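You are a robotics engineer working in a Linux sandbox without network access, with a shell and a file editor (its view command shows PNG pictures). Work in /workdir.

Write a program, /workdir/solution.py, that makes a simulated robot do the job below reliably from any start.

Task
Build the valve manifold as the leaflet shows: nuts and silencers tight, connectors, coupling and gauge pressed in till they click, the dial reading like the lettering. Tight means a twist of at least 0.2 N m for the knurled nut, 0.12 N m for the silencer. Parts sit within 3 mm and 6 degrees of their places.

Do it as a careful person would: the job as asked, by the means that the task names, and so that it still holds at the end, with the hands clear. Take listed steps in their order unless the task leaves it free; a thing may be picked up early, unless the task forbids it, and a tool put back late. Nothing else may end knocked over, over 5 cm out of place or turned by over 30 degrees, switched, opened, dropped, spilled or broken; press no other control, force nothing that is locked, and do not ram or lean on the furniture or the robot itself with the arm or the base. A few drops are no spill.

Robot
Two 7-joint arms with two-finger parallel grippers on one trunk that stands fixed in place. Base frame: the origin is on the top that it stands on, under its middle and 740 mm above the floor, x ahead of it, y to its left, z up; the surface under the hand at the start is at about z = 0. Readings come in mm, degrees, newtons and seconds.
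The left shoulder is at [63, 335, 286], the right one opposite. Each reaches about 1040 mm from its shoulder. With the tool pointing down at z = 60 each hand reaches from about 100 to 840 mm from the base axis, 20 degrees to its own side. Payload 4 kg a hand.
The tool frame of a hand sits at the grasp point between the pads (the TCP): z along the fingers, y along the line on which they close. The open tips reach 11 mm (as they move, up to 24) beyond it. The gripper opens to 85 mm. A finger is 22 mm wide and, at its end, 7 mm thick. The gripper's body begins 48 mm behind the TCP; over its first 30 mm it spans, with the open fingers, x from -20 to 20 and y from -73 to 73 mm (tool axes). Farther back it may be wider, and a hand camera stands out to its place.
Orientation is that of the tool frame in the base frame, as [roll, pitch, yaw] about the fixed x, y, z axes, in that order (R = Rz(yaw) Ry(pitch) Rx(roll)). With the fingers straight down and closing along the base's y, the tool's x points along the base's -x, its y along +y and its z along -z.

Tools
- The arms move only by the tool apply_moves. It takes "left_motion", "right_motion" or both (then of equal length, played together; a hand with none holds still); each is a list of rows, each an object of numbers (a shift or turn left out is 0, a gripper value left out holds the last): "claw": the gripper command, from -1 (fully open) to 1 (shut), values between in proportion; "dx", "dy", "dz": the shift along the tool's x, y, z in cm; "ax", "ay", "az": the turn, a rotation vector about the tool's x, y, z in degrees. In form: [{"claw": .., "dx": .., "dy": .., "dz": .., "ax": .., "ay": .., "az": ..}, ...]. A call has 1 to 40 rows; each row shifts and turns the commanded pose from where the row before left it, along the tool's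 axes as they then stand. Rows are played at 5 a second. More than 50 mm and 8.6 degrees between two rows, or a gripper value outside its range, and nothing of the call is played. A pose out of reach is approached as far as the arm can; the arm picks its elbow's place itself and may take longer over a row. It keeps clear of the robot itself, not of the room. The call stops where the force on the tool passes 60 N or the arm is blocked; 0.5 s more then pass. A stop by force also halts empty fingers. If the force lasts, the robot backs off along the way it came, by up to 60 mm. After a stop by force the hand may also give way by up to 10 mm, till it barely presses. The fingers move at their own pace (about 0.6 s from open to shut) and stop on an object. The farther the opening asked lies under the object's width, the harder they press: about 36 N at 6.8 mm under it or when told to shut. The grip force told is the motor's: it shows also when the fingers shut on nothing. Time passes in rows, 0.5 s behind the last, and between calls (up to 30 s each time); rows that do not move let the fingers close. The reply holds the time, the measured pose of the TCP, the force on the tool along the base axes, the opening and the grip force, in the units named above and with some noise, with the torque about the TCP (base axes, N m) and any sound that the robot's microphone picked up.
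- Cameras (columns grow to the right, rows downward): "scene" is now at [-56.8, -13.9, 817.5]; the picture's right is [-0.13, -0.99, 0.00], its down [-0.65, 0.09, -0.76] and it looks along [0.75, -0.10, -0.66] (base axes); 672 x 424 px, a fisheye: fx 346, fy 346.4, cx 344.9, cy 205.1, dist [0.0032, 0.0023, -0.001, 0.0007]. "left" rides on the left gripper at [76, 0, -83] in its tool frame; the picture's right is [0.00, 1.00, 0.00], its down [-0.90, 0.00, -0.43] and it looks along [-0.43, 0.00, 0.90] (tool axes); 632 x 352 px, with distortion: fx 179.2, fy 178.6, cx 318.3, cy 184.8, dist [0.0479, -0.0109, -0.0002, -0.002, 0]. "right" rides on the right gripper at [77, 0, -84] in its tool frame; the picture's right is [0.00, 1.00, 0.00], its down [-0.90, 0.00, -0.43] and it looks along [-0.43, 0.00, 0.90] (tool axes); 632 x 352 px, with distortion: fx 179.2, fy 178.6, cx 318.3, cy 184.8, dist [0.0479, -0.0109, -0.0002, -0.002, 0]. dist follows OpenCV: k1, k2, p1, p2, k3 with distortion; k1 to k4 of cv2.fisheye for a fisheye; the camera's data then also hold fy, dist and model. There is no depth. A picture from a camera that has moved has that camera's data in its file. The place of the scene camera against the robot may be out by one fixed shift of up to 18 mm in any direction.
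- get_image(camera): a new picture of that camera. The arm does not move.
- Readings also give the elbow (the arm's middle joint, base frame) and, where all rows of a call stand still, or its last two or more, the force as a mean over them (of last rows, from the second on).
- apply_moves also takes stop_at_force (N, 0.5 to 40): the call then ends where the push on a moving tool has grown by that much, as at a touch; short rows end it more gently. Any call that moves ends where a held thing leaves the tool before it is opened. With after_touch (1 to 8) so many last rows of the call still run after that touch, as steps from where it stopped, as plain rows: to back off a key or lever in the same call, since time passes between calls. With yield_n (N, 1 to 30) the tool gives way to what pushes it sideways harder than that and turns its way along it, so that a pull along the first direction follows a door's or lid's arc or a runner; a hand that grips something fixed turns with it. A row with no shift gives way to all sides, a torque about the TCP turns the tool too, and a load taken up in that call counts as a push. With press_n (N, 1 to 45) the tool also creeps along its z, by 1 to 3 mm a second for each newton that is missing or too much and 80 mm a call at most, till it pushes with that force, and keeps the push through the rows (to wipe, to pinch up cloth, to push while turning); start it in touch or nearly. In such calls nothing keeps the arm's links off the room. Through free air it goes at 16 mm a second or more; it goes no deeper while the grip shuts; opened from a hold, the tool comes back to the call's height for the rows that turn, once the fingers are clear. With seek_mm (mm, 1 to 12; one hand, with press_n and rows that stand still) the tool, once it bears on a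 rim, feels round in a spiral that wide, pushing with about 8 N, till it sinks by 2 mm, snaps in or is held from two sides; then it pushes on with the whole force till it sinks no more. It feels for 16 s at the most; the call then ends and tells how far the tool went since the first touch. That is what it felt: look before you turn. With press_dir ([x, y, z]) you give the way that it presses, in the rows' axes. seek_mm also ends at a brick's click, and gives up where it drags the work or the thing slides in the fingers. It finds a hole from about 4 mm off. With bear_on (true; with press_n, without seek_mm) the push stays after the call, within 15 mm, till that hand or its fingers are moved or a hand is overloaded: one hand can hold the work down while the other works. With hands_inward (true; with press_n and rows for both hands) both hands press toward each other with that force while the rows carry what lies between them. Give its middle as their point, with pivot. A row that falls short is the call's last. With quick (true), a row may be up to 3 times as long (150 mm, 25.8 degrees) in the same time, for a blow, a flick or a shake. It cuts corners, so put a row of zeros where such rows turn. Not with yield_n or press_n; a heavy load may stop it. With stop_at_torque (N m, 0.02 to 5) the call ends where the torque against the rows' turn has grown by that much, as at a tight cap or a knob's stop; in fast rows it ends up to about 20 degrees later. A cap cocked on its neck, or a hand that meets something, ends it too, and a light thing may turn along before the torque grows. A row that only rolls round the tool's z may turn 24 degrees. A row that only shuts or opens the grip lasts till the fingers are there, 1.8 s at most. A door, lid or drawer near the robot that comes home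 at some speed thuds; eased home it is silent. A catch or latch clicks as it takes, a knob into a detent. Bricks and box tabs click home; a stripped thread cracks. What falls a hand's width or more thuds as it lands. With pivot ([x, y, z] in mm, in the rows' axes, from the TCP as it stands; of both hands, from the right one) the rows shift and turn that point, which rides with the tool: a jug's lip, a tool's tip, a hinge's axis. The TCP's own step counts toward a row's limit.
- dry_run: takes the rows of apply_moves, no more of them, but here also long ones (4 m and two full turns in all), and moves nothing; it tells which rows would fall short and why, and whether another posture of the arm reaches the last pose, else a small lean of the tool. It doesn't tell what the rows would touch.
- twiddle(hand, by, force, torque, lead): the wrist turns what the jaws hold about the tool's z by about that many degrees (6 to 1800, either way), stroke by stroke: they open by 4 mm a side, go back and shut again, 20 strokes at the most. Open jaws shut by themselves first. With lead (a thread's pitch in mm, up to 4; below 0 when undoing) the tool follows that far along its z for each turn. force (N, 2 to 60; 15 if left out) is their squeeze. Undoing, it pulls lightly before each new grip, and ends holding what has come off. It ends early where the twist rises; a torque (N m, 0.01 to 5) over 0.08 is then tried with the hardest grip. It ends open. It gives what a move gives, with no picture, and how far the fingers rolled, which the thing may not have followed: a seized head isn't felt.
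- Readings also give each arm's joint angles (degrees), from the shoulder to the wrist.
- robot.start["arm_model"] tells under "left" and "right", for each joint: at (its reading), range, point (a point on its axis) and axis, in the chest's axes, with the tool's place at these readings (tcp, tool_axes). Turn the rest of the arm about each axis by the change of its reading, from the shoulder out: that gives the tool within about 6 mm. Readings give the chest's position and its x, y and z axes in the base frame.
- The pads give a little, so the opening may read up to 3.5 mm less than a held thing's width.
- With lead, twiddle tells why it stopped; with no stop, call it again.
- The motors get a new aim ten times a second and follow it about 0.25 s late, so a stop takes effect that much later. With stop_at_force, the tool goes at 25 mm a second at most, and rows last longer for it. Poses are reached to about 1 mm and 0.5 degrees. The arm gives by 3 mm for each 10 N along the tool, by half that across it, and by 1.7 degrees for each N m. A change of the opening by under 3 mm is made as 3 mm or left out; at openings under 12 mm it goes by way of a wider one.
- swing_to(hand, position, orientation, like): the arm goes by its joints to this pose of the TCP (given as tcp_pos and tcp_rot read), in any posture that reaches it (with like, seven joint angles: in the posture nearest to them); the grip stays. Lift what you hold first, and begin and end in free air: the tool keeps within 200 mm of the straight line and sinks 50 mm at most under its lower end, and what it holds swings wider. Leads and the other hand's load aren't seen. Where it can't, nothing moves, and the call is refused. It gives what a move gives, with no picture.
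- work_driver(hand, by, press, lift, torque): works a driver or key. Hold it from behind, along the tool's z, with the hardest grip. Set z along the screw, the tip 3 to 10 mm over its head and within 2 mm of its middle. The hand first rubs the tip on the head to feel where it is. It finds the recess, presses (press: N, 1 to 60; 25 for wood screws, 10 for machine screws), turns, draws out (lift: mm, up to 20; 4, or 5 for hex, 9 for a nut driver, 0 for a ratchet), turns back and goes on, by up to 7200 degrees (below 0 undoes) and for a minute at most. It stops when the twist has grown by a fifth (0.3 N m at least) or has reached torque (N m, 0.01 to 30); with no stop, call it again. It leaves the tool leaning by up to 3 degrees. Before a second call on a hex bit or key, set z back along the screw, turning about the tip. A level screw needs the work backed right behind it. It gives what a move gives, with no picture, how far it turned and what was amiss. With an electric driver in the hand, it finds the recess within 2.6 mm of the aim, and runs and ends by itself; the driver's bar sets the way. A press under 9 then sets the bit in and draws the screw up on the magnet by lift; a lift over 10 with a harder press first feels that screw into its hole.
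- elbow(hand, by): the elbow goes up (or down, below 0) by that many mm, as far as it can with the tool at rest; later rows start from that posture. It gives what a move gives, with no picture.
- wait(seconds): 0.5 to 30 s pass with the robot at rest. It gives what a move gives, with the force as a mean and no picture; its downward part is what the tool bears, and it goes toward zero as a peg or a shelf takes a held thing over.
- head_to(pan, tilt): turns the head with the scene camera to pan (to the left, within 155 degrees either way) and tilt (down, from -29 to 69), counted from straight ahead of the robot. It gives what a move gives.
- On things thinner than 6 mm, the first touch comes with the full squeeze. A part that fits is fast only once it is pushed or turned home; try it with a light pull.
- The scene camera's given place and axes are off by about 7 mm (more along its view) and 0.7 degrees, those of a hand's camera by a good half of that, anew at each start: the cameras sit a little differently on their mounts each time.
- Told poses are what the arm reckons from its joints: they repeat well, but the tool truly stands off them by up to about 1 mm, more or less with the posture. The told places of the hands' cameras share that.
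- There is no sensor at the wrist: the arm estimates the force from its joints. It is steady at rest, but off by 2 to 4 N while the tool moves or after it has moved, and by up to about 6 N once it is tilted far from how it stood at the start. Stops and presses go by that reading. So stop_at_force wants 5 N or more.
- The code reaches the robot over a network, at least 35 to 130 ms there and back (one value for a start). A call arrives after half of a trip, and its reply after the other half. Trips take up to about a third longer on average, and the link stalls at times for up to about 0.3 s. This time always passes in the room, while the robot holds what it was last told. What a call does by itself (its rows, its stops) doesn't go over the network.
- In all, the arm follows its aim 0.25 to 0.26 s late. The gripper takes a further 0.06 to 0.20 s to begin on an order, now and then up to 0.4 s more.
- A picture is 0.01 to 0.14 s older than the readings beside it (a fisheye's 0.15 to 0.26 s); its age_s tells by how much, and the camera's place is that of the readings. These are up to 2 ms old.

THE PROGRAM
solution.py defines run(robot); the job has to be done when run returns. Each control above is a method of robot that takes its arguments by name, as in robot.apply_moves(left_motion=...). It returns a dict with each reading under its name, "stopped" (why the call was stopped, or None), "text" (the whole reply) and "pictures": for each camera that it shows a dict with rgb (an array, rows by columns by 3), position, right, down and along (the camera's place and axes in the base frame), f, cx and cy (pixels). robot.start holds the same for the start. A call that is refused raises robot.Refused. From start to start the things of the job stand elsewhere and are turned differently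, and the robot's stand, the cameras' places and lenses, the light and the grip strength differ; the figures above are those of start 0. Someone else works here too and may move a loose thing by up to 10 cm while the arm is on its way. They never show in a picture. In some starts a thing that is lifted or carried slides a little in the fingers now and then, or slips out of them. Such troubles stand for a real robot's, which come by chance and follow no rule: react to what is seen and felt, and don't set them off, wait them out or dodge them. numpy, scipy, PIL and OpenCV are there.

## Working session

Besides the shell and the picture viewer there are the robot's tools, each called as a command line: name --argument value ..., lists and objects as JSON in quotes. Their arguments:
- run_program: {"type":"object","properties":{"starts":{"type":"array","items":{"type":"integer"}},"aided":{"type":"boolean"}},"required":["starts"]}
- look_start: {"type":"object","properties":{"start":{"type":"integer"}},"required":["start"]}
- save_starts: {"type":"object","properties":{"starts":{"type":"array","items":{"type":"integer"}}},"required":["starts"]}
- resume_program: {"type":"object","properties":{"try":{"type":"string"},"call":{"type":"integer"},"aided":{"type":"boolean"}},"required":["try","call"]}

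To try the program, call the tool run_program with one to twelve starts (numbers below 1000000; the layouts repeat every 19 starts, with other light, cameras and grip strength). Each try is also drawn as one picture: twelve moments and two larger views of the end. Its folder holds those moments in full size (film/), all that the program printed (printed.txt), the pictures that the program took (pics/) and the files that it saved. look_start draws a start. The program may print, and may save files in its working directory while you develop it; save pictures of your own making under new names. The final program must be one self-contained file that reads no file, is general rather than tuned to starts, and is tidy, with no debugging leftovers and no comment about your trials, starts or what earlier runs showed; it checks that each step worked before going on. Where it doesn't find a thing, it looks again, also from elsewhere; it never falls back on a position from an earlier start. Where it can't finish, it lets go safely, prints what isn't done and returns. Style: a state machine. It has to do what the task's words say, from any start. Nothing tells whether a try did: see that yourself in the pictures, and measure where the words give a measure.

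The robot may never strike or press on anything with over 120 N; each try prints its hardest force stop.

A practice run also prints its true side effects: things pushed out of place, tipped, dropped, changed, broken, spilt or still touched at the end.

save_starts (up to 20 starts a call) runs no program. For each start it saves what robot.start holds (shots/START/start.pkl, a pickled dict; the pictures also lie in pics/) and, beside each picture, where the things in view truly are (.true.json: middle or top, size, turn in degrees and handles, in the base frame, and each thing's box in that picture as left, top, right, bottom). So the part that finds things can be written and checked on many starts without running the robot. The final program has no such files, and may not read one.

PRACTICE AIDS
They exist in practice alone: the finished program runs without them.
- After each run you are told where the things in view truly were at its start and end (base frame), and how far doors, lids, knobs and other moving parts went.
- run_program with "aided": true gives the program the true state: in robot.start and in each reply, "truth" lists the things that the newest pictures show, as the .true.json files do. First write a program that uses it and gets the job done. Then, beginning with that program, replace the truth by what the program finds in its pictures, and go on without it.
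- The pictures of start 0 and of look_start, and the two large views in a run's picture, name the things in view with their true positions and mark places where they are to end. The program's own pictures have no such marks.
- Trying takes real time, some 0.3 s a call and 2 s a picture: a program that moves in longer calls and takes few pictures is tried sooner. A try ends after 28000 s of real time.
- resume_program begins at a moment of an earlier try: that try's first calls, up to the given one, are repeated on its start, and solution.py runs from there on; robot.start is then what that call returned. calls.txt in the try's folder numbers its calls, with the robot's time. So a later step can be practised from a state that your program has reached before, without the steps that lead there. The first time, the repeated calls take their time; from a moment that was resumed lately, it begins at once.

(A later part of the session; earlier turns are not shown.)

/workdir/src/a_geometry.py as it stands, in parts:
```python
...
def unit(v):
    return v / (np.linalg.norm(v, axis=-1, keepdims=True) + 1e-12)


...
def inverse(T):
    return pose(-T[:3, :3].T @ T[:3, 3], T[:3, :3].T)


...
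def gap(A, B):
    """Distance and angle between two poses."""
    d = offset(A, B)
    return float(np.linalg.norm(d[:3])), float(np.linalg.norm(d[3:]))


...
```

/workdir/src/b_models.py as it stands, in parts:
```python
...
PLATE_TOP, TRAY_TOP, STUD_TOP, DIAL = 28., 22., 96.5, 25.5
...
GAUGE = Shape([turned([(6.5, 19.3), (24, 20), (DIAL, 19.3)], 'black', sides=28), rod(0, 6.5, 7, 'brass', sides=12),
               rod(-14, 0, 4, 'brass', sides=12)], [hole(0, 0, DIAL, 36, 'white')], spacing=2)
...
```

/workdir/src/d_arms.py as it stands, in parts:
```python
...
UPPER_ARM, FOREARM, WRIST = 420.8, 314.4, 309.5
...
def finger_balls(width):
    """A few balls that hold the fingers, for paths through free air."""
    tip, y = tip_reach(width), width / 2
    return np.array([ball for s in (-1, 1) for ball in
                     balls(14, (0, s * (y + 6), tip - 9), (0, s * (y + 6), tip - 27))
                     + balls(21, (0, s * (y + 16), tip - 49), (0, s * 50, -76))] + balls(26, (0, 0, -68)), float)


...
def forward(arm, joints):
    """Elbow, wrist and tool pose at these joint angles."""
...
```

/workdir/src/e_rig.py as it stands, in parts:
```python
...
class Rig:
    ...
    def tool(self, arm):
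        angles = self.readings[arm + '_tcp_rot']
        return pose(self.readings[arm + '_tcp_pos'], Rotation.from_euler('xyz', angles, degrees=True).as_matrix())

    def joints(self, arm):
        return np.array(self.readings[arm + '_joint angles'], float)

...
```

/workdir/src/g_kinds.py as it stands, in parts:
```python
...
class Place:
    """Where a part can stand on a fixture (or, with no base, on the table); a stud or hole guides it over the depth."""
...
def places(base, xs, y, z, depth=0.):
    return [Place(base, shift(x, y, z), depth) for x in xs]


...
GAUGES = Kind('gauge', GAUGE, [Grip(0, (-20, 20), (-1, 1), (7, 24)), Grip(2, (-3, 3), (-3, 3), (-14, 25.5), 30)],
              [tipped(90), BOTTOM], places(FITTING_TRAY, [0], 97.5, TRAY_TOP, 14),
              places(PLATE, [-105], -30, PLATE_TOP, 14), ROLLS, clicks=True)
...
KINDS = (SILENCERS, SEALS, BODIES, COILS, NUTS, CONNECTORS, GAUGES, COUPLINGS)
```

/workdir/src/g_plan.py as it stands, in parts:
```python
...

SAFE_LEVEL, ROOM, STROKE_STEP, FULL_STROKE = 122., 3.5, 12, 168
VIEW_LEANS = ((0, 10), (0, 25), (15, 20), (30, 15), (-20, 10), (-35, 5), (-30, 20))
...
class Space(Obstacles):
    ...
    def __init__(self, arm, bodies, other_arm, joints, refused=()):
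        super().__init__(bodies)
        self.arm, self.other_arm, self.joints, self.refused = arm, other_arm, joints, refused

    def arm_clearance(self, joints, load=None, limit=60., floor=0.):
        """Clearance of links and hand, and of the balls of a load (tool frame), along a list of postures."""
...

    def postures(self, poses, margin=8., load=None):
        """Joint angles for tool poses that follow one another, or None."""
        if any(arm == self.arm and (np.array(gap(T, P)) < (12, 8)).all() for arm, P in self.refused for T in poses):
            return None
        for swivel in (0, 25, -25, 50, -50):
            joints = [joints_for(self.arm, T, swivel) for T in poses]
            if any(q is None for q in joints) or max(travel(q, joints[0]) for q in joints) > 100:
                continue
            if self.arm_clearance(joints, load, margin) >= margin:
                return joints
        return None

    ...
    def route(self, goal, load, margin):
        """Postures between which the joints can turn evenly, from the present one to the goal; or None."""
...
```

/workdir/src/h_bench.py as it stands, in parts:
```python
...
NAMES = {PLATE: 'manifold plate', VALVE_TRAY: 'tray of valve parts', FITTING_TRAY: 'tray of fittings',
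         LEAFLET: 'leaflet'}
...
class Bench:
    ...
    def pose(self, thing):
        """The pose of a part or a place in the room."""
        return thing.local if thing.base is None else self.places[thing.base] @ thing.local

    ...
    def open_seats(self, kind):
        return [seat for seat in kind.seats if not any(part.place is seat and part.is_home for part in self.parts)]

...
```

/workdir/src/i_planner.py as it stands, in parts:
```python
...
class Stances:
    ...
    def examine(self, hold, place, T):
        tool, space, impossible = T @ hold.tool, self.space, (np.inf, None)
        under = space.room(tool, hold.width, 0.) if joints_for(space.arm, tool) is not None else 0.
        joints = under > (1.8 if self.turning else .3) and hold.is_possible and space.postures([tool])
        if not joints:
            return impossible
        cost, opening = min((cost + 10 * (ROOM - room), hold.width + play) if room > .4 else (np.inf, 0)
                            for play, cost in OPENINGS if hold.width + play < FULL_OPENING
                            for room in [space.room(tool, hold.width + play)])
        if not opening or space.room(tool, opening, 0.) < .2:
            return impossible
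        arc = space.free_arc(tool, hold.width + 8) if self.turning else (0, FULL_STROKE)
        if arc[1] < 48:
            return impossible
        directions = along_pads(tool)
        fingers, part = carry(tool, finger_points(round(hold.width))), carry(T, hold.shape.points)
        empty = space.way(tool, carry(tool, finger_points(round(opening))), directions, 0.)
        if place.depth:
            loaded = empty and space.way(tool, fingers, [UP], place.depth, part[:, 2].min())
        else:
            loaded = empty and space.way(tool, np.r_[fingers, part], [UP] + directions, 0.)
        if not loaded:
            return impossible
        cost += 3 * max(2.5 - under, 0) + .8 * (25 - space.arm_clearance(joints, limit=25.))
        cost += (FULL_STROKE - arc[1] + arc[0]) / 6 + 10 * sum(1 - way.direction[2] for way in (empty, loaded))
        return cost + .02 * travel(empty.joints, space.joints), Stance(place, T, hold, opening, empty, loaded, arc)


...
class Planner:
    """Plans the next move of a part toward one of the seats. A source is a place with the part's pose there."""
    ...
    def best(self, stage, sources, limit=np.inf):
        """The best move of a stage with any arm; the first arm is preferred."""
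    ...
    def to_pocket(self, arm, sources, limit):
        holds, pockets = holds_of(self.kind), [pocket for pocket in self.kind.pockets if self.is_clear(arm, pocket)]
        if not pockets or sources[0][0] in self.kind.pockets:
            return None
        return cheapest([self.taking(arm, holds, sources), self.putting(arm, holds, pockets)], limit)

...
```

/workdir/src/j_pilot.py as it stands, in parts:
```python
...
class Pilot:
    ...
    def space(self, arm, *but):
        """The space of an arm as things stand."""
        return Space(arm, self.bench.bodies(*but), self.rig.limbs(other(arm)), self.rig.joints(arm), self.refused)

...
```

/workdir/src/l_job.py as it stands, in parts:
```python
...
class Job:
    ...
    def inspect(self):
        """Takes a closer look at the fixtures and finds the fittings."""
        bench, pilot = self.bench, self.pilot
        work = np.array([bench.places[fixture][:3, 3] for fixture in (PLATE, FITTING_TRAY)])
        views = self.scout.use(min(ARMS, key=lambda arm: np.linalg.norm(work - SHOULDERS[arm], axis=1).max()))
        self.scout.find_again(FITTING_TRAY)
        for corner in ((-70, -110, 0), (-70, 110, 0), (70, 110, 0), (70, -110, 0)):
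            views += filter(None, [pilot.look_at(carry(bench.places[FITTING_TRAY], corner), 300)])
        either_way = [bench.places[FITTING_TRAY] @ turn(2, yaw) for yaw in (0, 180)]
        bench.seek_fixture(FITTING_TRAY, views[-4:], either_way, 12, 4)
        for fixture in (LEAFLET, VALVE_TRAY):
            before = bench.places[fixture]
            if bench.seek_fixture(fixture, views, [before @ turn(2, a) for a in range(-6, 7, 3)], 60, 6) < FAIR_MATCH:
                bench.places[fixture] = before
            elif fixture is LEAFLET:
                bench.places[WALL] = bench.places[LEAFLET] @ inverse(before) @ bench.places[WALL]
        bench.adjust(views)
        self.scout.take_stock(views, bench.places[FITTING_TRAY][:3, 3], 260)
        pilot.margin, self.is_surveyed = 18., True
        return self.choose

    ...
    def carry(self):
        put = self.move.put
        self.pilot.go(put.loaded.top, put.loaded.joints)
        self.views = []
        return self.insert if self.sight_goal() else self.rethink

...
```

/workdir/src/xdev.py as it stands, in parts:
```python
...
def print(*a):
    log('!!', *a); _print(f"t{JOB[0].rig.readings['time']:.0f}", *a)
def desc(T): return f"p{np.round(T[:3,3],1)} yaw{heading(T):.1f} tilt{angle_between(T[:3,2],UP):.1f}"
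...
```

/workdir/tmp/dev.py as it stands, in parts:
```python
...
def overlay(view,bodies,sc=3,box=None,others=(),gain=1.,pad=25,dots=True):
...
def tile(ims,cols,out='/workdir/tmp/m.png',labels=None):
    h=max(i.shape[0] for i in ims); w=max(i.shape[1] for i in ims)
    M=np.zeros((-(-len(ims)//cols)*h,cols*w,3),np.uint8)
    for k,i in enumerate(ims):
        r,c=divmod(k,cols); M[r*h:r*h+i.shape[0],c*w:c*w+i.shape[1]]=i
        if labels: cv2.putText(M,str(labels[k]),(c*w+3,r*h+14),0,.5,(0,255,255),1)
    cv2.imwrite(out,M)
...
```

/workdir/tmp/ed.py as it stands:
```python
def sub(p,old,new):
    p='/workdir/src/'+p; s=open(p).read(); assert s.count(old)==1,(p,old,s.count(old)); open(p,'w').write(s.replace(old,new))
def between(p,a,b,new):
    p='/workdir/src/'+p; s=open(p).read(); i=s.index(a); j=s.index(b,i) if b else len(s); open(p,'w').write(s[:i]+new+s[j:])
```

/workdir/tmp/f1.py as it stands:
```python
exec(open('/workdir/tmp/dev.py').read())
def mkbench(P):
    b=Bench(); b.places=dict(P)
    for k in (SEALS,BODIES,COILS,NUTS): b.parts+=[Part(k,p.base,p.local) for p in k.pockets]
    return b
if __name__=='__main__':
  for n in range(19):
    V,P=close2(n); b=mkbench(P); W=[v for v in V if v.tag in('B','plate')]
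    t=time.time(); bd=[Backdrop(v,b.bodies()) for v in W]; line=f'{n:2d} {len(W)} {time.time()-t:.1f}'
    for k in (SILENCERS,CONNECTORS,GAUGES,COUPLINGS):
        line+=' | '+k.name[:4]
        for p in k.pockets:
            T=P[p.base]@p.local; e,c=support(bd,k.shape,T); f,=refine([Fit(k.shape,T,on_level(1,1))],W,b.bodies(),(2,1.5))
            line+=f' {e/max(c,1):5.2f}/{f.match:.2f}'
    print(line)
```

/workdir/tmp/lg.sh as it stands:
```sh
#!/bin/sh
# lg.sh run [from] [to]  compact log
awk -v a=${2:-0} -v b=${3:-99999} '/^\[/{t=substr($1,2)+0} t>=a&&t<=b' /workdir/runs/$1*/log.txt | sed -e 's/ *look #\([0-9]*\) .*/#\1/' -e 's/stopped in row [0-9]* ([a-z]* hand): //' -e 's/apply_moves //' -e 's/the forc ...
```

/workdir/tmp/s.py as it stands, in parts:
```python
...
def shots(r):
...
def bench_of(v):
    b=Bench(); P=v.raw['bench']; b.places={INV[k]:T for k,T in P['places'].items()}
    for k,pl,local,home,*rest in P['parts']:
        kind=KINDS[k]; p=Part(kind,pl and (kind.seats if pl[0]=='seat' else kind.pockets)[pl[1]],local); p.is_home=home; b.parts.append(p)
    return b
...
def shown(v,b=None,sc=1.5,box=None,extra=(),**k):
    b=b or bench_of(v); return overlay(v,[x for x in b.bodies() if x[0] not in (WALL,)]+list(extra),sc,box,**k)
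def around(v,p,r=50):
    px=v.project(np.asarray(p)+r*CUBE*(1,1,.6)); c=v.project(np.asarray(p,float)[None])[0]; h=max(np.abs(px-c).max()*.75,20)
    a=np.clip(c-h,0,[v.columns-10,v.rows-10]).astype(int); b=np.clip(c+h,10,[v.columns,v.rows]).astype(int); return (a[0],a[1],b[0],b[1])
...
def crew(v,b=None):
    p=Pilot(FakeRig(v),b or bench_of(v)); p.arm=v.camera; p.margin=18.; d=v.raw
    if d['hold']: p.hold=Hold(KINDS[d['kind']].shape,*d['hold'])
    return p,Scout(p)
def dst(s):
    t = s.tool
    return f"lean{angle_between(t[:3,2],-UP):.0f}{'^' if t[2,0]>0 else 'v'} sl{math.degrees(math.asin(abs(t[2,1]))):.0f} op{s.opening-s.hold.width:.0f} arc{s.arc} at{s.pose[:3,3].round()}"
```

```bash
cd /workdir; cat > tmp/r2.py <<'E'
exec(open('/workdir/tmp/s.py').read())
S=shots('021_start82'); v=S[125]; p,sc=crew(v,bench_of(S[126])); b=p.bench; p.hold=None
part=[q for q in b.parts if q.kind is GAUGES and not q.is_home][0]
print({NAMES.get(f,'wall'):desc(T) for f,T in b.places.items()})
print('right', p.rig.joints('right'), desc(p.rig.tool('right')))
spaces=p.spaces(part)
pl=Planner(b,spaces,GAUGES,b.open_seats(GAUGES))
m=pl.best(Planner.to_pocket,[(Place(None,part.local),b.pose(part))])
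print(m.arm,m.cost,dst(m.take),dst(m.put)); print(m.take.empty.joints,desc(m.take.empty.top))
r=pl.to_pocket('right',[(Place(None,part.local),b.pose(part))],np.inf); print('right',r and (r[0],dst(r[1]),dst(r[2])))
sp=p.space('left'); print(sp.joints, desc(p.tool))
load=finger_balls(54)
for q in (sp.joints,m.take.empty.joints): print(q, sp.arm_clearance([q],load,60,84), forward('left',q)[:2])
print([round(sp.arm_clearance([q],load,60,84)) for q in np.linspace(sp.joints,m.take.empty.joints,30)])
t=time.time(); print(sp.route(m.take.empty.joints,load,18),time.time()-t)
ims=[]
for i in (124,126,127,128,129,131):
    w=S[i]; ims.append(shown(w,b,3,around(w,(237,-125,15),50)))
tile(ims,3)
E
python tmp/r2.py
```

```text
{'leaflet': 'p[559.75 120.63   0.02] yaw-138.90 tilt0.01', 'tray of valve parts': 'p[659.   493.     0.05] yaw-128.77 tilt0.01', 'manifold plate': 'p[478.31 302.31   0.21] yaw93.16 tilt0.03', 'tray of fittings': 'p[229.17  53.42   0.05] yaw-135.04 tilt0.02', 'wall': 'p[717.01 -36.07   0.05] yaw-134.90 tilt0.01'}
right [ 22.2  -8.9   1.9 101.1   0.4  87.7  -0.3] p[ 294.4 -244.6  379.9] yaw20.10 tilt179.86
left 64.90376715401361 lean33v sl15 op14 arc(0, 168) at[ 237. -125.   20.] lean60^ sl0 op14 arc(0, 168) at[298. -16.  22.]
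[ 87.29  62.67  27.88  43.95  -6.64 105.32  62.7 ] p[ 228.29 -161.94  152.91] yaw-134.54 tilt146.77
right None
[ 57.3  19.2   0.1 126.1 -32.6  20.5  62.2] p[231.  -44.6 134.3] yaw-90.10 tilt159.80
[ 57.3  19.2   0.1 126.1 -32.6  20.5  62.2] 26.15370537277876 (array([134.76, 213.55, 683.39]), array([231.83,  63.17, 424.91]))
[ 87.29  62.67  27.88  43.95  -6.64 105.32  62.7 ] 9.923826577311559 (array([ 77.7 , -43.4 , 479.22]), array([ 193.32, -327.89,  411.82]))
[26, 25, 23, 22, 20, 19, 17, 15, 14, 12, 11, 5, -9, -22, -34, -46, -56, -65, -77, -84, -82, -72, -67, -59, -47, -37, -28, -17, -4, 10]
None 0.43636393547058105
```

View /workdir/tmp/m.png

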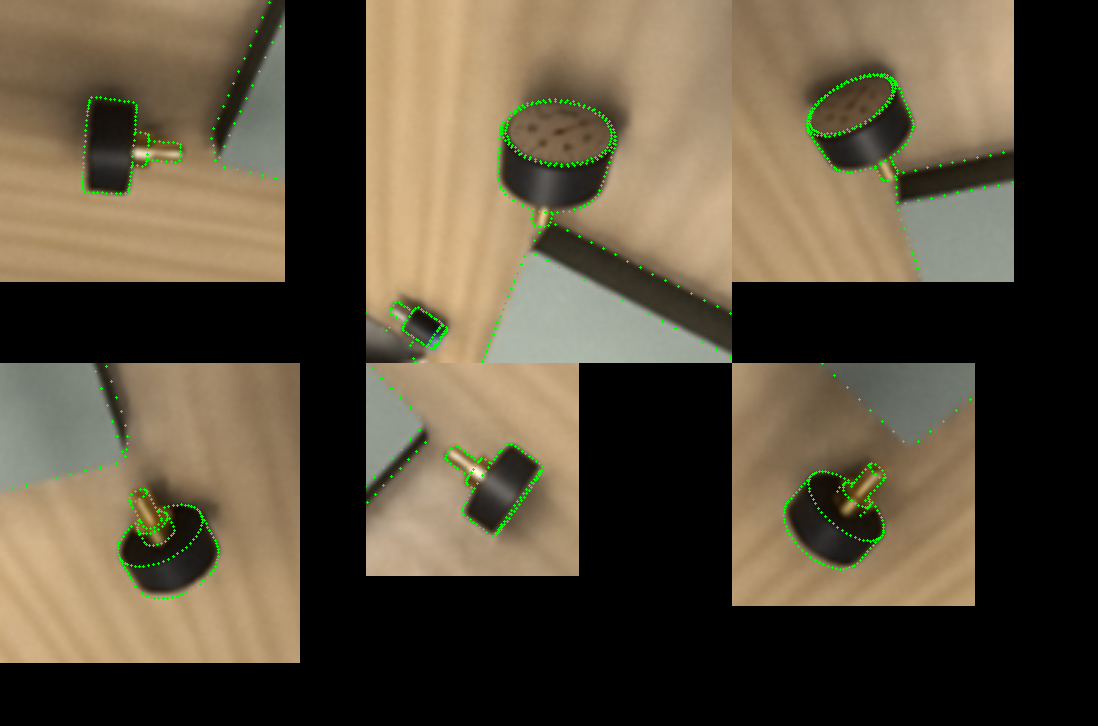

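```bash
cd /workdir; ls runs/021_start84 runs/021_start84/film | head -50
```

```text
runs/021_start84:
calls.txt
film
film.png
log.txt
pics
printed.txt
shots.pkl
solution.py

runs/021_start84/film:
00_0s.png
01_48s.png
02_125s.png
03_178s.png
04_288s.png
05_440s.png
06_692s.png
07_903s.png
08_1114s.png
09_1308s.png
10_1624s.png
11_1992s.png
```

View /workdir/runs/021_start84/film.png

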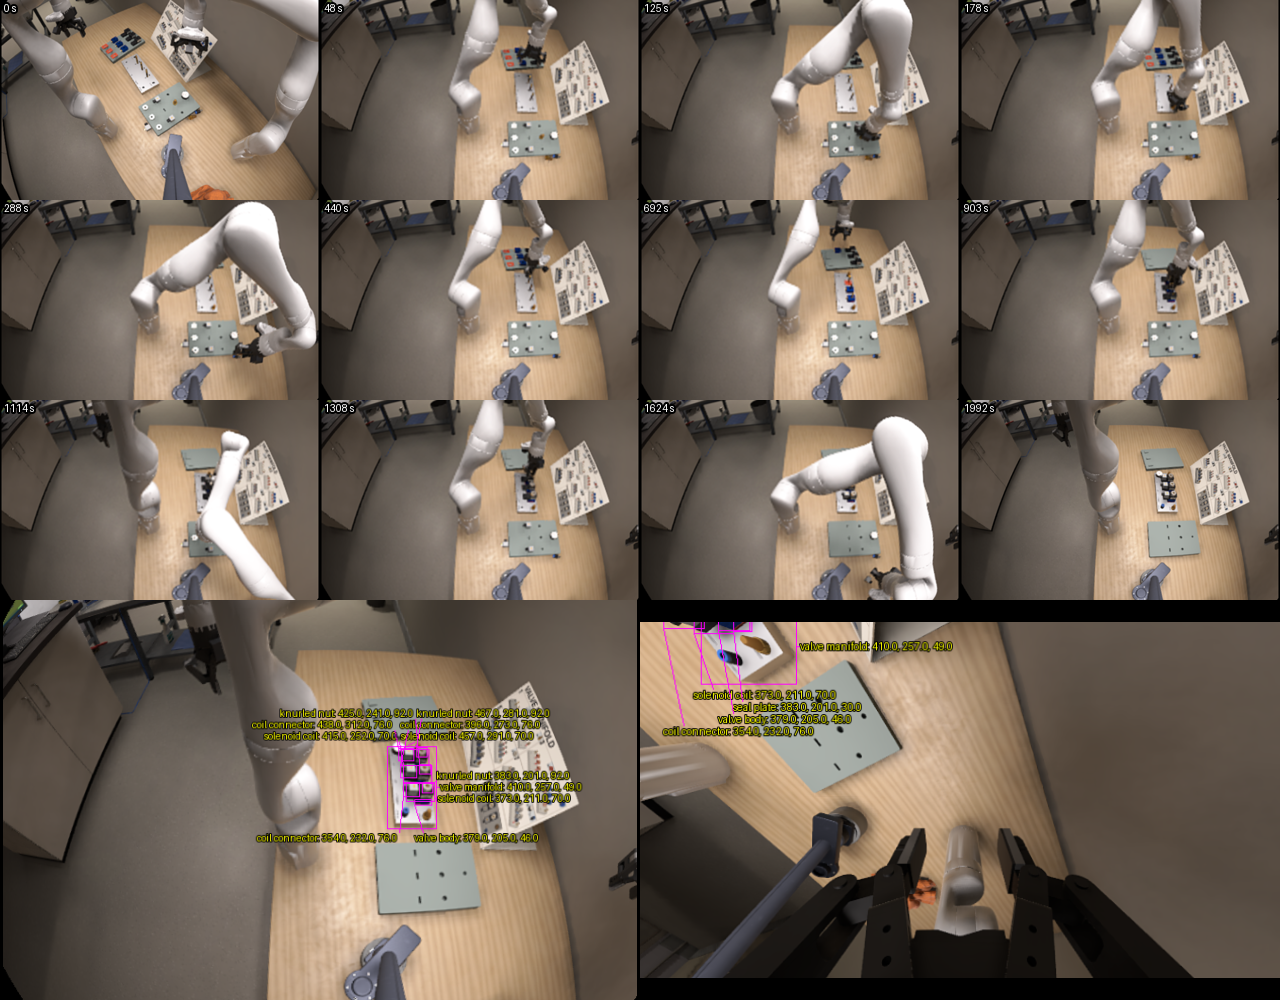

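```bash
cd /workdir; ls -t tmp/*.py | head -60 | tr '\n' ' '; cat tmp/dev.py; grep -l "STAGES" tmp/*.py
```

```text
tmp/r2.py tmp/k2.py tmp/k1.py tmp/e9.py tmp/e8.py tmp/resume.py tmp/e7.py tmp/d4.py tmp/d3.py tmp/e6.py tmp/d2.py tmp/d1.py tmp/e5.py tmp/c3.py tmp/e4.py tmp/s1.py tmp/e3.py tmp/h5.py tmp/h4.py tmp/h3.py tmp/g1.py tmp/r1.py tmp/e2.py tmp/c2.py tmp/e1.py tmp/c1.py tmp/a.py tmp/h1.py tmp/ed.py tmp/h2.py tmp/s.py tmp/dev.py tmp/p3.py tmp/p2.py tmp/p1.py tmp/p0.py tmp/f2.py tmp/f5.py tmp/f4.py tmp/f3.py tmp/f1.py tmp/u1.py tmp/t2.py tmp/t1.py tmp/s4.py tmp/v1.py tmp/s3.py tmp/s2.py tmp/k3.py tmp/c7.py tmp/c6.py tmp/c5.py tmp/c4.py tmp/g2.py tmp/o3.py tmp/o2.py tmp/o1.py tmp/ortho.py tmp/showshots.py tmp/mont.py import sys,pickle,time,glob,os
import numpy as np
np.set_printoptions(precision=2,suppress=True,linewidth=170)
for f in sorted(glob.glob('/workdir/src/[a-l]_*.py')): exec(compile(open(f).read(),f,'exec'))
def rpy(a): return Rotation.from_euler('xyz',a,degrees=True).as_matrix()
def mkview(s,mounts):
    if 'png' in s['pic'] and 'rgb' not in s['pic']: s['pic']['rgb']=cv2.imdecode(s['pic']['png'],1)
    return View(s['cam'],s['pic'],mounts,{a:pose(s[a+'_tcp_pos'],rpy(s[a+'_tcp_rot'])) for a in ARMS},{a:s[a+'_gripper_width'] for a in ARMS},
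      np.concatenate([link_balls(a,np.array(s[a+'_joint angles'])) for a in ARMS]+[hand_balls(pose(s[a+'_tcp_pos'],rpy(s[a+'_tcp_rot']))) for a in ARMS if a!=s['cam']]))
def load(run,mounts=None):
    if not os.path.isdir(f'/workdir/runs/{run}'): run=os.path.basename(glob.glob(f'/workdir/runs/{run}_*')[0])
    S=pickle.load(open(f'/workdir/runs/{run}/shots.pkl','rb'))
    if mounts is None and os.path.exists(f'/workdir/runs/{run}/extra.pkl'): mounts=pickle.load(open(f'/workdir/runs/{run}/extra.pkl','rb')).get('mounts')
    mounts=mounts or {c:np.eye(4) for c in ('left','right','scene')}
    V=[mkview(s,mounts) for s in S]
    for v,s in zip(V,S): v.tag=s['tag']; v.raw=s
    return V,mounts
def overlay(view,bodies,sc=3,box=None,others=(),gain=1.,pad=25,dots=True):
    im=view.rgb[:,:,::-1]
    if gain!=1: im=(255*(im/255.)**(1/gain)).astype(np.uint8)
    pts=[]
    for i,(sh,T) in enumerate(bodies):
        idx,o=visible_edges(view,sh,T,[b for j,b in enumerate(bodies) if j!=i]+list(others)+view.hands())
        pts.append(view.project(carry(T,sh.points[idx])))
    pts=np.concatenate(pts) if pts else np.zeros((0,2))
    if box=='auto':
        if len(pts)==0: box=(0,0,40,40)
        else:
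            a=np.maximum(pts.min(0)-pad,0).astype(int); b=np.minimum(pts.max(0)+pad,[view.columns,view.rows]).astype(int); box=(a[0],a[1],b[0],b[1])
    x0,y0,x1,y1=box or (0,0,view.columns,view.rows)
    if sc>20: sc=sc/max(x1-x0,y1-y0)
    im=cv2.resize(np.ascontiguousarray(im[y0:y1,x0:x1]),None,fx=sc,fy=sc,interpolation=cv2.INTER_CUBIC)
    if dots:
      for p in pts:
        c=((p-[x0,y0]+.5)*sc-.5); cv2.circle(im,(int(round(c[0])),int(round(c[1]))),1 if sc>2.5 else 0,(0,255,0),-1)
    return im
def tile(ims,cols,out='/workdir/tmp/m.png',labels=None):
    h=max(i.shape[0] for i in ims); w=max(i.shape[1] for i in ims)
    M=np.zeros((-(-len(ims)//cols)*h,cols*w,3),np.uint8)
    for k,i in enumerate(ims):
        r,c=divmod(k,cols); M[r*h:r*h+i.shape[0],c*w:c*w+i.shape[1]]=i
        if labels: cv2.putText(M,str(labels[k]),(c*w+3,r*h+14),0,.5,(0,255,255),1)
    cv2.imwrite(out,M)
def ortho(view,T,xr,yr,sc,grid=5,gain=1.):
    xs=np.arange(xr[0],xr[1],1/sc); ys=np.arange(yr[1],yr[0],-1/sc)
    X,Y=np.meshgrid(xs,ys); uv=view.project(carry(T,np.stack([X,Y,0*X],-1))).astype(np.float32)
    im=cv2.remap(np.ascontiguousarray(view.rgb[:,:,::-1]),uv[...,0],uv[...,1],cv2.INTER_CUBIC)
    if gain!=1: im=(255*(im/255.)**(1/gain)).astype(np.uint8)
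    if grid:
        for x in np.arange(np.ceil(xr[0]/grid)*grid,xr[1],grid):
            for y in np.arange(np.ceil(yr[0]/grid)*grid,yr[1],grid):
                c=(int(round((x-xr[0])*sc)),int(round((yr[1]-y)*sc)))
                cv2.drawMarker(im,c,(0,0,255) if x==0 or y==0 else (0,255,0),cv2.MARKER_CROSS,5 if x%(2*grid)==0 and y%(2*grid)==0 else 2,1)
    return im
def desc(T): return f"p{np.round(T[:3,3],2)} yaw{heading(T):.2f} tilt{angle_between(T[:3,2],UP):.2f}"
def fitdims(build,dims,poses,views,others=(),free=None,sigma=(3,3,3,2,2,2),its=4,reach=(3,2,1.5,1.5),holder=None,prior=2.):
    """joint fit of named dims and poses; build(dims)->Shape with a huge spacing-independent sample layout"""
    dims=dict(dims); free=free or list(dims)
    fits=[Fit(None,T,sigma,holder) for T in poses]; d0=dict(dims)
    for it in range(its):
        sh=build(dims)
        for f in fits: f.shape=sh
        alt=[]
        for k in free:
            d=dict(dims); d[k]+=1e-4; s2=build(d)
            if len(s2.points)!=len(sh.points): d[k]-=2e-4; s2=build(d); alt.append((sh.points-s2.points)/1e-4 if len(s2.points)==len(sh.points) else 0*sh.points)
            else: alt.append((s2.points-sh.points)/1e-4)
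        n=len(free)+6*len(fits); H=np.zeros((n,n)); g=np.zeros(n); rs=[]
        for i,f in enumerate(fits):
            for v in views:
                idx,o=visible_edges(v,sh,f.in_room(v),[(sh,q.in_room(v)) for q in fits if q is not f]+list(others)+v.hands())
                if len(idx)<4: continue
                r,l,s,Js,Jc=edge_equations(v,f,idx,reach[min(it,len(reach)-1)])
                w=l*s/(1+(r/.6)**2)**2*np.where(o|sh.is_mark[idx],1,.4); rs.append(r[s>0])
                J=np.zeros((len(idx),n)); J[:,:len(free)]=np.stack([(a[idx]*Js[:,:3]).sum(1) for a in alt],1); J[:,len(free)+6*i:len(free)+6*i+6]=Js
                H+=J.T@(J*w[:,None]); g+=J.T@(w*r)
        st=np.r_[np.full(len(free),1/prior**2),np.tile(1/np.array(sigma,float)**2,len(fits))]
        pull=np.r_[[d0[k]-dims[k] for k in free],np.concatenate([offset(f.pose,f.prior) for f in fits])]
        C=np.linalg.inv(H+np.diag(st)); dl=C@(g+st*pull)
        for j,k in enumerate(free): dims[k]+=dl[j]
        for i,f in enumerate(fits): f.pose=nudged(f.pose,dl[len(free)+6*i:len(free)+6*i+6])
    print(' '.join(f'{k}={dims[k]:.2f}({np.sqrt(C[j,j]):.2f})' for j,k in enumerate(free)),'| med r',np.median(np.abs(np.concatenate(rs))).round(2))
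    for f in fits: print('   ',desc(f.pose))
    return build(dims),[f.pose for f in fits],dims
def bundle(groups,views,cams=None,its=8,reach=(4,3,2,1.5),others=(),focal=False,quiet=False):
    """groups: list of dict(build,dims,poses,sigma,[holder],[views],[fixed],[prior]); joint fit with camera mounts (and focal scale)"""
    cams=cams or {}; names=list(cams); n=0
    for G in groups:
        G['free']=[k for k in G['dims'] if k not in G.get('fixed',())]; G['d0']=dict(G['dims']); G['at']=n; n+=len(G['free'])
        G['fits']=[Fit(None,T,G['sigma'],G.get('holder')) for T in G['poses']]; G['pat']=n; n+=6*len(G['fits'])
    cat=n; n+=7*len(names); fs={c:1. for c in names}
    for it in range(its):
        H=np.zeros((n,n)); g=np.zeros(n); st=np.zeros(n); pull=np.zeros(n); rs=[]
        for G in groups:
            G['shape']=G['build'](G['dims'])
            for f in G['fits']: f.shape=G['shape']
        for G in groups:
            sh=G['shape']; alt=[]
            for k in G['free']:
                d=dict(G['dims']); d[k]+=1e-4; s2=G['build'](d)
                if len(s2.points)!=len(sh.points): d[k]-=2e-4; s2=G['build'](d); alt.append((sh.points-s2.points)/1e-4 if len(s2.points)==len(sh.points) else 0*sh.points)
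                else: alt.append((s2.points-sh.points)/1e-4)
            m=len(alt); st[G['at']:G['at']+m]=1/G.get('prior',2.)**2; pull[G['at']:G['at']+m]=[G['d0'][k]-G['dims'][k] for k in G['free']]
            for i,f in enumerate(G['fits']):
                p=G['pat']+6*i; st[p:p+6]=1/f.sigma**2; pull[p:p+6]=offset(f.pose,f.prior)
                for v in G.get('views',views):
                    oth=[(q.shape,q.in_room(v)) for G2 in groups if v in G2.get('views',views) for q in G2['fits'] if q is not f]
                    idx,o=visible_edges(v,sh,f.in_room(v),oth+list(others)+v.hands())
                    if len(idx)<4: continue
                    r,l,s,Js,Jc=edge_equations(v,f,idx,reach[min(it,len(reach)-1)])
                    w=l*s/(1+(r/max(.6,.3*reach[min(it,len(reach)-1)]))**2)**2*np.where(o|sh.is_mark[idx],1,.4); rs.append(r[s>0])
                    J=np.zeros((len(idx),n))
                    if m: J[:,G['at']:G['at']+m]=np.stack([(a[idx]*Js[:,:3]).sum(1) for a in alt],1)
                    J[:,p:p+6]=Js
                    if v.camera in names:
                        c=cat+7*names.index(v.camera); J[:,c:c+6]=Jc
                        Q=carry(inverse(v.pose)@f.in_room(v),sh.points[idx]); J[:,c+6]=-(Jc[:,0]*Q[:,0]+Jc[:,1]*Q[:,1])*.01
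                    H+=J.T@(J*w[:,None]); g+=J.T@(w*r)
        for j,c in enumerate(names):
            p=cat+7*j; st[p:p+6]=1/np.array(cams[c],float)**2; pull[p:p+6]=offset(views[0].mounts[c],np.eye(4)); st[p+6]=1 if focal else 1e12; pull[p+6]=(1-fs[c])*100
        C=np.linalg.inv(H+np.diag(st)); dl=C@(g+st*pull)
        for G in groups:
            for j,k in enumerate(G['free']): G['dims'][k]+=dl[G['at']+j]
            for i,f in enumerate(G['fits']): f.pose=nudged(f.pose,dl[G['pat']+6*i:G['pat']+6*i+6])
        for j,c in enumerate(names):
            p=cat+7*j; views[0].mounts[c]=nudged(views[0].mounts[c],dl[p:p+6]); fs[c]*=1+dl[p+6]*.01
            for v in set(views)|{v for G in groups for v in G.get('views',[])}:
                if v.camera==c: v.focal=v.focal*(1+dl[p+6]*.01)
    sd=np.sqrt(np.diag(C))
    for G in groups:
        G['shape']=G['build'](G['dims']); G['poses']=[f.pose for f in G['fits']]
        if quiet: continue
        print(G.get('name',''),' '.join(f"{k}={G['dims'][k]:.2f}({sd[G['at']+j]:.2f})" for j,k in enumerate(G['free'])))
        for f in G['fits']: print('    ',desc(f.pose))
    for j,c in enumerate(names): print(c,offset(np.eye(4),views[0].mounts[c]),sd[cat+7*j:cat+7*j+7],'f',round(fs[c],4))
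    print('med r',np.median(np.abs(np.concatenate(rs))).round(3))
    return groups
def layout(n):
    s=19+n
    return load(os.path.basename(glob.glob(f'/workdir/runs/00[89]_start{s}')[0]))[0]
def truth(n):
    import json
    return json.load(open(f'/workdir/shots/{n}/pics/000_scene.true.json'))['things']
def close(n,calibrated=False):
    run=os.path.basename(glob.glob(f'/workdir/runs/01[67]_start{57+n}')[0])
    V,m=load(run,None if calibrated else {c:np.eye(4) for c in ('left','right','scene')})
    return V,m,pickle.load(open(f'/workdir/runs/{run}/extra.pkl','rb'))['places']
def close2(n):
    C=pickle.load(open('/workdir/tmp/close.pkl','rb'))[n]
    run=os.path.basename(glob.glob(f'/workdir/runs/01[67]_start{57+n}')[0])
    V,m=load(run,C['mounts']); inv={v:k for k,v in NAMES.items()}; inv['wall']=WALL
    return V,{inv[k]:T for k,T in C['places'].items()}
tmp/p1.py
```

```bash
cd /workdir; cat tmp/p0.py; echo ------; cat tmp/p1.py; echo -----; cat tmp/p3.py | head -30; cat src/e_rig.py; ls tmp/*.pkl
```

```text
exec(open('/workdir/tmp/f1.py').read().split("if __name__")[0])
KEEP={**pickle.load(open('/workdir/tmp/partsa.pkl','rb')),**pickle.load(open('/workdir/tmp/partsb.pkl','rb'))}
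inv={v:k for k,v in NAMES.items()}
def world(n):
    V,P=close2(n); b=Bench(); b.places=dict(P); b.parts=[Part(KINDS[k],inv.get(base),T) for k,base,T in KEEP[n]]
    return b,V
def world(n):
    V,P=close2(n); b=Bench(); b.places=dict(P); b.parts=[]
    for k,base,T in KEEP[n]:
        kind=KINDS[k]; pl=[p for p in kind.pockets if base and np.allclose(p.local,T)]
        b.parts.append(Part(kind,inv.get(base),T,pl[0] if pl else None))
    return b,V
def parked(b,arm):
    sp=Space(arm,b.bodies(),np.array([[0,0,-5000,1.]]),np.zeros(7)); opts=[]
    work=np.array([b.places[f][:3,3] for f in (PLATE,VALVE_TRAY,FITTING_TRAY)])
    for az in range(-80,81,10):
        q=sp.outward(az,250,380)
        if q is not None and sp.arm_clearance([q],finger_balls(85))>45: opts.append((-np.linalg.norm(work-forward(arm,q)[1],axis=1).min(),az,q))
    return min(opts)[2]
def limbs(arm,q): return np.r_[link_balls(arm,q),hand_balls(forward(arm,q)[2],85)]
def dst(s):
    t=s.tool; return f"lean{angle_between(t[:3,2],-UP):.0f}{'^' if t[2,0]>0 else 'v'} sl{math.degrees(math.asin(abs(t[2,1]))):.0f} op{s.opening-s.hold.width:.0f}"+(f' arc{s.arc}' if s.arc!=(0,168) else '')+('' if min(s.empty.direction[2],s.loaded.direction[2])>.99 else ' slanted')
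------
exec(open('/workdir/tmp/p0.py').read())
verbose=sys.argv[1]=='v'
for n in map(int,sys.argv[2:]):
    b,V=world(n); Q={a:parked(b,a) for a in ARMS}; arm='left'; t00=time.time(); moves=0
    for kind in KINDS:
        for _ in range(9):
            seats=[s for s in kind.seats if b.is_free(s)]
            parts=[p for p in b.parts if p.kind is kind and p.place not in kind.seats]
            if not seats: break
            if not parts: print(n,kind.name,'MISSING'); break
            t=time.time(); best=None
            for stage in STAGES:
                for p in parts:
                    sp={a:Space(a,b.bodies(p),limbs(o,Q[o]),Q[a]) for a in sorted(ARMS,key=lambda a:a!=arm) for o in ARMS if o!=a}
                    r=Planner(b,sp,kind,seats).best(stage,[(p.place or Place(p.base,p.local),b.pose(p))],best[0].cost if best else np.inf)
                    if r: best=r,p
                if best: break
            if not best: print(n,kind.name,'NO PLAN',[(carry(inverse(b.places[FITTING_TRAY]),b.pose(p)[:3,3]).round(),b.pose(p)[2,:3].round(2)) for p in parts],round(time.time()-t)); break
            m,p=best; arm=m.arm; put=m.put; moves+=1
            if verbose or stage.__name__ not in('to_seat','to_pocket','to_seat_leaning') or m.cost>110: print(n,kind.name[:5],stage.__name__[3:],arm[0],f'c{m.cost:.0f} w{put.hold.width:.0f}',dst(m.take),'|',dst(put),f'{time.time()-t:.0f}s',flush=True)
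            p.base,p.local,p.place=put.place.base,(put.place.local if put.place.base else put.pose),(put.place if put.place.base else None)
    print(n,'total',round(time.time()-t00),moves,flush=True)
-----
exec(open('/workdir/tmp/p2.py').read().split("if __name__")[0])
for n in (5,7):
    b,V=world(n); Q={a:parked(b,a) for a in ARMS}; kind=SEALS
    print(n,desc(b.places[PLATE]),desc(b.places[VALVE_TRAY]))
    for p in [p for p in b.parts if p.kind is kind][:2]:
        print(b.pose(p)[:3,3].round())
        sp={a:Space(a,b.bodies(p),limbs(o,Q[o]),Q[a]) for a in ARMS for o in ARMS if o!=a}; pl=Planner(b,sp,kind,kind.seats)
        for a in ARMS[:1]:
            for w in (32,42):
              for lean in (15,30,45):
                H=[h for h in holds_of(kind) if round(h.lean)==lean and h.width==w]
                print('  ',a,w,lean,why(pl.taking(a,H,[(p.place,b.pose(p))]),200),why(pl.putting(a,H,kind.seats),200))


# ---------------------------------------------------------------------------
# The link to the robot
# ---------------------------------------------------------------------------

STILL = {'dz': 0.}


def claw(width):
    return float(np.clip(1 - 2 * width / FULL_OPENING, -1, 1))


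def row(delta):
    """A row of apply_moves from a shift in millimetres and a rotation vector."""
    return dict(zip(('dx', 'dy', 'dz', 'ax', 'ay', 'az'), map(float, np.r_[delta[:3] / 10, delta[3:]])))


class Rig:
    """Keeps the newest readings and the commanded tool poses."""

    def __init__(self, robot):
        self.robot, self.readings, self.sounds = robot, dict(robot.start), ''
        self.mounts = {camera: np.eye(4) for camera in ARMS + ('scene',)}
        self.aims = {arm: self.tool(arm) for arm in ARMS}

    def call(self, control, **arguments):
        reply = getattr(self.robot, control)(**arguments)
        self.readings.update(reply)
        self.sounds += str(reply.get('heard') or '')
        return reply

    def tool(self, arm):
        angles = self.readings[arm + '_tcp_rot']
        return pose(self.readings[arm + '_tcp_pos'], Rotation.from_euler('xyz', angles, degrees=True).as_matrix())

    def joints(self, arm):
        return np.array(self.readings[arm + '_joint angles'], float)

    def width(self, arm):
        return float(self.readings[arm + '_gripper_width'])

    def force(self, arm):
        return np.array(self.readings[arm + '_wrist_force'], float)

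    def limbs(self, arm, fingers=True):
        """Balls that hold an arm with its hand."""
        return np.r_[link_balls(arm, self.joints(arm)), hand_balls(self.tool(arm), self.width(arm) if fingers else None)]

    def look(self, camera):
        picture = self.call('get_image', camera=camera)['pictures'][camera]
        limbs = [link_balls(arm, self.joints(arm)) if arm == camera else self.limbs(arm, False) for arm in ARMS]
        return View(camera, picture, self.mounts, {arm: self.tool(arm) for arm in ARMS},
                    {arm: self.width(arm) for arm in ARMS}, np.concatenate(limbs))

    def play(self, arm, rows, **guards):
        return self.call('apply_moves', **{arm + '_motion': rows}, **guards)

    def rows_to(self, arm, goal, step):
        start = self.aims[arm]
        distance, angle = gap(start, goal)
        count = max(math.ceil(distance / step), math.ceil(angle / 8), 1)
        stations = [blend(start, goal, k / count) for k in range(count + 1)]
        return [row(offset(a, b)) for a, b in zip(stations, stations[1:])]

    def move(self, arm, goal, step=45., settle=False, **guards):
        """A straight move; tells whether it ran to its end."""
        rows = self.rows_to(arm, goal, step) + [STILL] * settle
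        for first in range(0, len(rows), 40):
            if self.play(arm, rows[first:first + 40], **guards)['stopped']:
                self.aims[arm] = self.tool(arm)
                return False
        self.aims[arm] = goal
        return True

    def swing(self, arm, goal, joints):
        angles = Rotation.from_matrix(goal[:3, :3]).as_euler('xyz', degrees=True)
        reply = self.call('swing_to', hand=arm, position=goal[:3, 3].tolist(), orientation=angles.tolist(),
                          like=joints.tolist())
        self.aims[arm] = self.tool(arm) if reply['stopped'] else goal
        return not reply['stopped']

    def grip(self, arm, width):
        self.play(arm, [{'claw': claw(width)}])
        return self.width(arm)
tmp/close.pkl
tmp/close_b.pkl
tmp/h3.pkl
tmp/h4.pkl
tmp/m004.pkl
tmp/partsa.pkl
tmp/partsb.pkl
tmp/survey.pkl
```

```bash
cd /workdir; python - <<'E'
exec(open('tmp/ed.py').read())
sub('src/i_planner.py','''        self.arm, self.other_arm, self.joints, self.refused = arm, other_arm, joints, refused
''','''        self.arm, self.other_arm, self.joints, self.tried = arm, other_arm, joints, []
        self.refused = [T for name, T in refused if name == arm]
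''')
sub('src/i_planner.py','''        if any(arm == self.arm and (np.array(gap(T, P)) < (12, 8)).all() for arm, P in self.refused for T in poses):
            return None
''','''        if any(self.is_refused(T) for T in poses):
            return None
''')
sub('src/i_planner.py','''    def postures(self, poses, margin=8., load=None):''','''    def is_refused(self, T):
        """Whether the arm has failed to get to this pose, or twice to poses with the wrist at this place."""
        near = [P for P in self.refused if np.linalg.norm((T - P)[:3] @ (0, 0, -WRIST, 1)) < 60]
        return len(near) > 1 or any((np.array(gap(T, P)) < (12, 8)).all() for P in near)

    def reaches(self, joints):
        """Whether there is a way to a posture; it is worked out once for each place of the wrist."""
        wrist = forward(self.arm, joints)[1]
        distance, answer = min(((np.linalg.norm(wrist - point), answer) for point, answer in self.tried),
                               default=(np.inf, None))
        if distance > (60 if answer else 30):
            answer = self.route(joints, finger_balls(45), WORK_MARGIN) is not None
            self.tried.append((wrist, answer))
        return answer

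    def postures(self, poses, margin=8., load=None):''')
sub('src/i_planner.py','SAFE_LEVEL, ROOM, STROKE_STEP, FULL_STROKE = 122., 3.5, 12, 168','SAFE_LEVEL, WORK_MARGIN, ROOM, STROKE_STEP, FULL_STROKE = 122., 18., 3.5, 12, 168')
sub('src/l_job.py','pilot.margin, self.is_surveyed = 18., True','pilot.margin, self.is_surveyed = WORK_MARGIN, True')
sub('src/g_plan.py','''        if not loaded:
            return impossible
''','''        if not loaded or not space.reaches(empty.joints):
            return impossible
''')
E
cat > tmp/k2.py <<'E'
exec(open('/workdir/tmp/s.py').read())
S=shots('021_start76'); ims=[]; lab=[]
for i in range(143,156):
    v=S[i]; d=v.raw
    if d['hold'] and KINDS[d['kind']] is GAUGES:
        T=v.tools[v.camera]@inverse(d['hold'][0]); f=unit(v.eye-carry(T,(0,0,DIAL)))@T[:3,2]
        ims.append(overlay(v,[(GAUGE,T)],300,around(v,carry(T,(0,0,15)),35),dots=False)); lab.append(f'{i} f{f:.2f}')
print(lab); tile(ims[:8],4,labels=lab)
E
python tmp/k2.py; W=200 tmp/lg.sh 021_start76 2050 2400 | head -40
```

```text
['147 f0.54', '148 f0.54', '149 f0.54', '150 f0.54', '151 f0.54', '152 f0.53', '153 f0.53']
[2055s release| add gauge p[423.3 -400.8 21.9] yaw-0.2 tilt0.1 placed|#174
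[2060s verify| standing gauge c2.3 m0.84 [0.1 0. -0.2 -0.3 0.4 0. ]| -> standing
[2060s choose| PLAN right c23 w40 seat | lean16v sl0 op14 at[423. -401. 22.] | lean15v sl0 op14 at[218. -227. 28.] cpu3
[2060s approach|#175| part c2.3 m0.85 [0.4 0.3 0. 0. 0. 0 ]| needle -1.0|#176| part c2.3 m0.85 [-0.2 -0.1 0. 0 0 0.5]| needle 0.0
[2068s grasp| feel short-0.2 miss[-0.4 -0.2] | grip 39.6
[2077s carry|#177| hold [-0.8 0.6 -0.2 -0.1 -0.2 0 ] 0.51/0.76 | needle None
[2080s rethink
[2080s carry|#178| hold [-0.8 0.5 -0.2 -0.1 -0.1 0 ] 0.50/0.75 | needle None
[2082s rethink
[2082s carry|#179| hold [-0.8 0.6 -0.2 -0.1 -0.2 0 ] 0.52/0.76 | needle None
[2084s rethink
[2084s carry|#180| hold [-0.8 0.5 -0.2 -0.1 -0.2 0 ] 0.51/0.76 | needle None
[2086s rethink
[2086s carry|#181| hold [-0.8 0.6 -0.2 -0.2 -0.2 0 ] 0.51/0.76 | needle None
[2088s rethink
[2088s carry|#182| hold [-0.8 0.2 -0.2 -0.1 -0.2 0 ] 1.05/0.75 
[2092s insert|#183| hold [-0.1 0.3 0 -0.1 -0.1 0 ] 1.06/0.79 | c1099 z49.2 w39.6 stop:force | feel short2.5 miss[-0.2 0.6] h0.1
[2098s release| add gauge p[423.5 -400.9 21.8] yaw-0.2 tilt0.1 placed|#184
[2103s verify| standing gauge c2.3 m0.83 [0.1 0.1 -0.3 -0.2 0.4 -0.1]| -> standing
[2103s choose| PLAN right c23 w40 seat | lean16v sl0 op14 at[424. -401. 22.] | lean15v sl0 op14 at[218. -227. 28.] cpu2
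[2103s approach|#185| part c2.4 m0.86 [0.4 0.2 0. 0 0 0.2]| needle -1.0|#186| part c2.3 m0.85 [-0.1 -0.1 0. 0 0 0.3]| needle 0.0
[2109s grasp| feel short-0.9 miss[0 -0.1] | grip 39.6
[2120s carry|#187| hold [-0.9 0.2 -0.3 -0.1 -0.1 0 ] 0.52/0.75 | needle None
[2123s rethink
[2123s carry|#188| hold [-0.9 0.2 -0.2 -0.1 -0.1 0 ] 0.52/0.75 | needle None
[2125s rethink
[2125s carry|#189| hold [-0.9 0.2 -0.2 0 -0.1 0 ] 0.54/0.75 | needle None
[2127s rethink
[2127s carry|#190| hold [-0.9 0.2 -0.2 -0.1 -0.1 0 ] 0.53/0.76 | needle None
[2129s rethink
[2129s carry|#191| hold [-0.9 0.2 -0.2 -0.1 -0.2 0 ] 0.53/0.75 | needle None
[2131s rethink
[2131s carry|#192| hold [-0.7 0.2 -0.2 0.1 -0.3 0 ] 1.05/0.77 
[2136s insert|#193| hold [-0.2 0.3 -0.1 -0.1 0.3 0 ] 1.00/0.76 | feel short2.1 miss[-0.1 0. ] h0.2
[2142s release| add gauge p[423.7 -400.8 21.8] yaw-0.2 tilt0.1 placed|#194
[2147s verify| standing gauge c2.3 m0.85 [0.2 0 -0.3 -0.2 0.4 -0.1]| -> standing
[2147s choose| PLAN right c23 w40 seat | lean16v sl0 op14 at[424. -401. 22.] | lean15v sl0 op14 at[218. -227. 28.] cpu3
[2147s approach|#195| part c2.2 m0.87 [0.4 0.1 0. 0. 0. 0 ]| needle 0.0|#196| part c2.2 m0.89 [-0.1 0. 0. 0 0 0.1]| needle 0.0
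[2155s grasp| feel short-0.6 miss[-0.1 0.4] | grip 39.6
[2166s carry|#197| hold [-0.8 0. -0.3 0.7 0.4 0 ] 0.54/0.75 | needle NoneTraceback (most recent call last):
  File "<stdin>", line 2, in <module>
  File "<string>", line 2, in sub
FileNotFoundError: [Errno 2] No such file or directory: '/workdir/src/src/i_planner.py'
```

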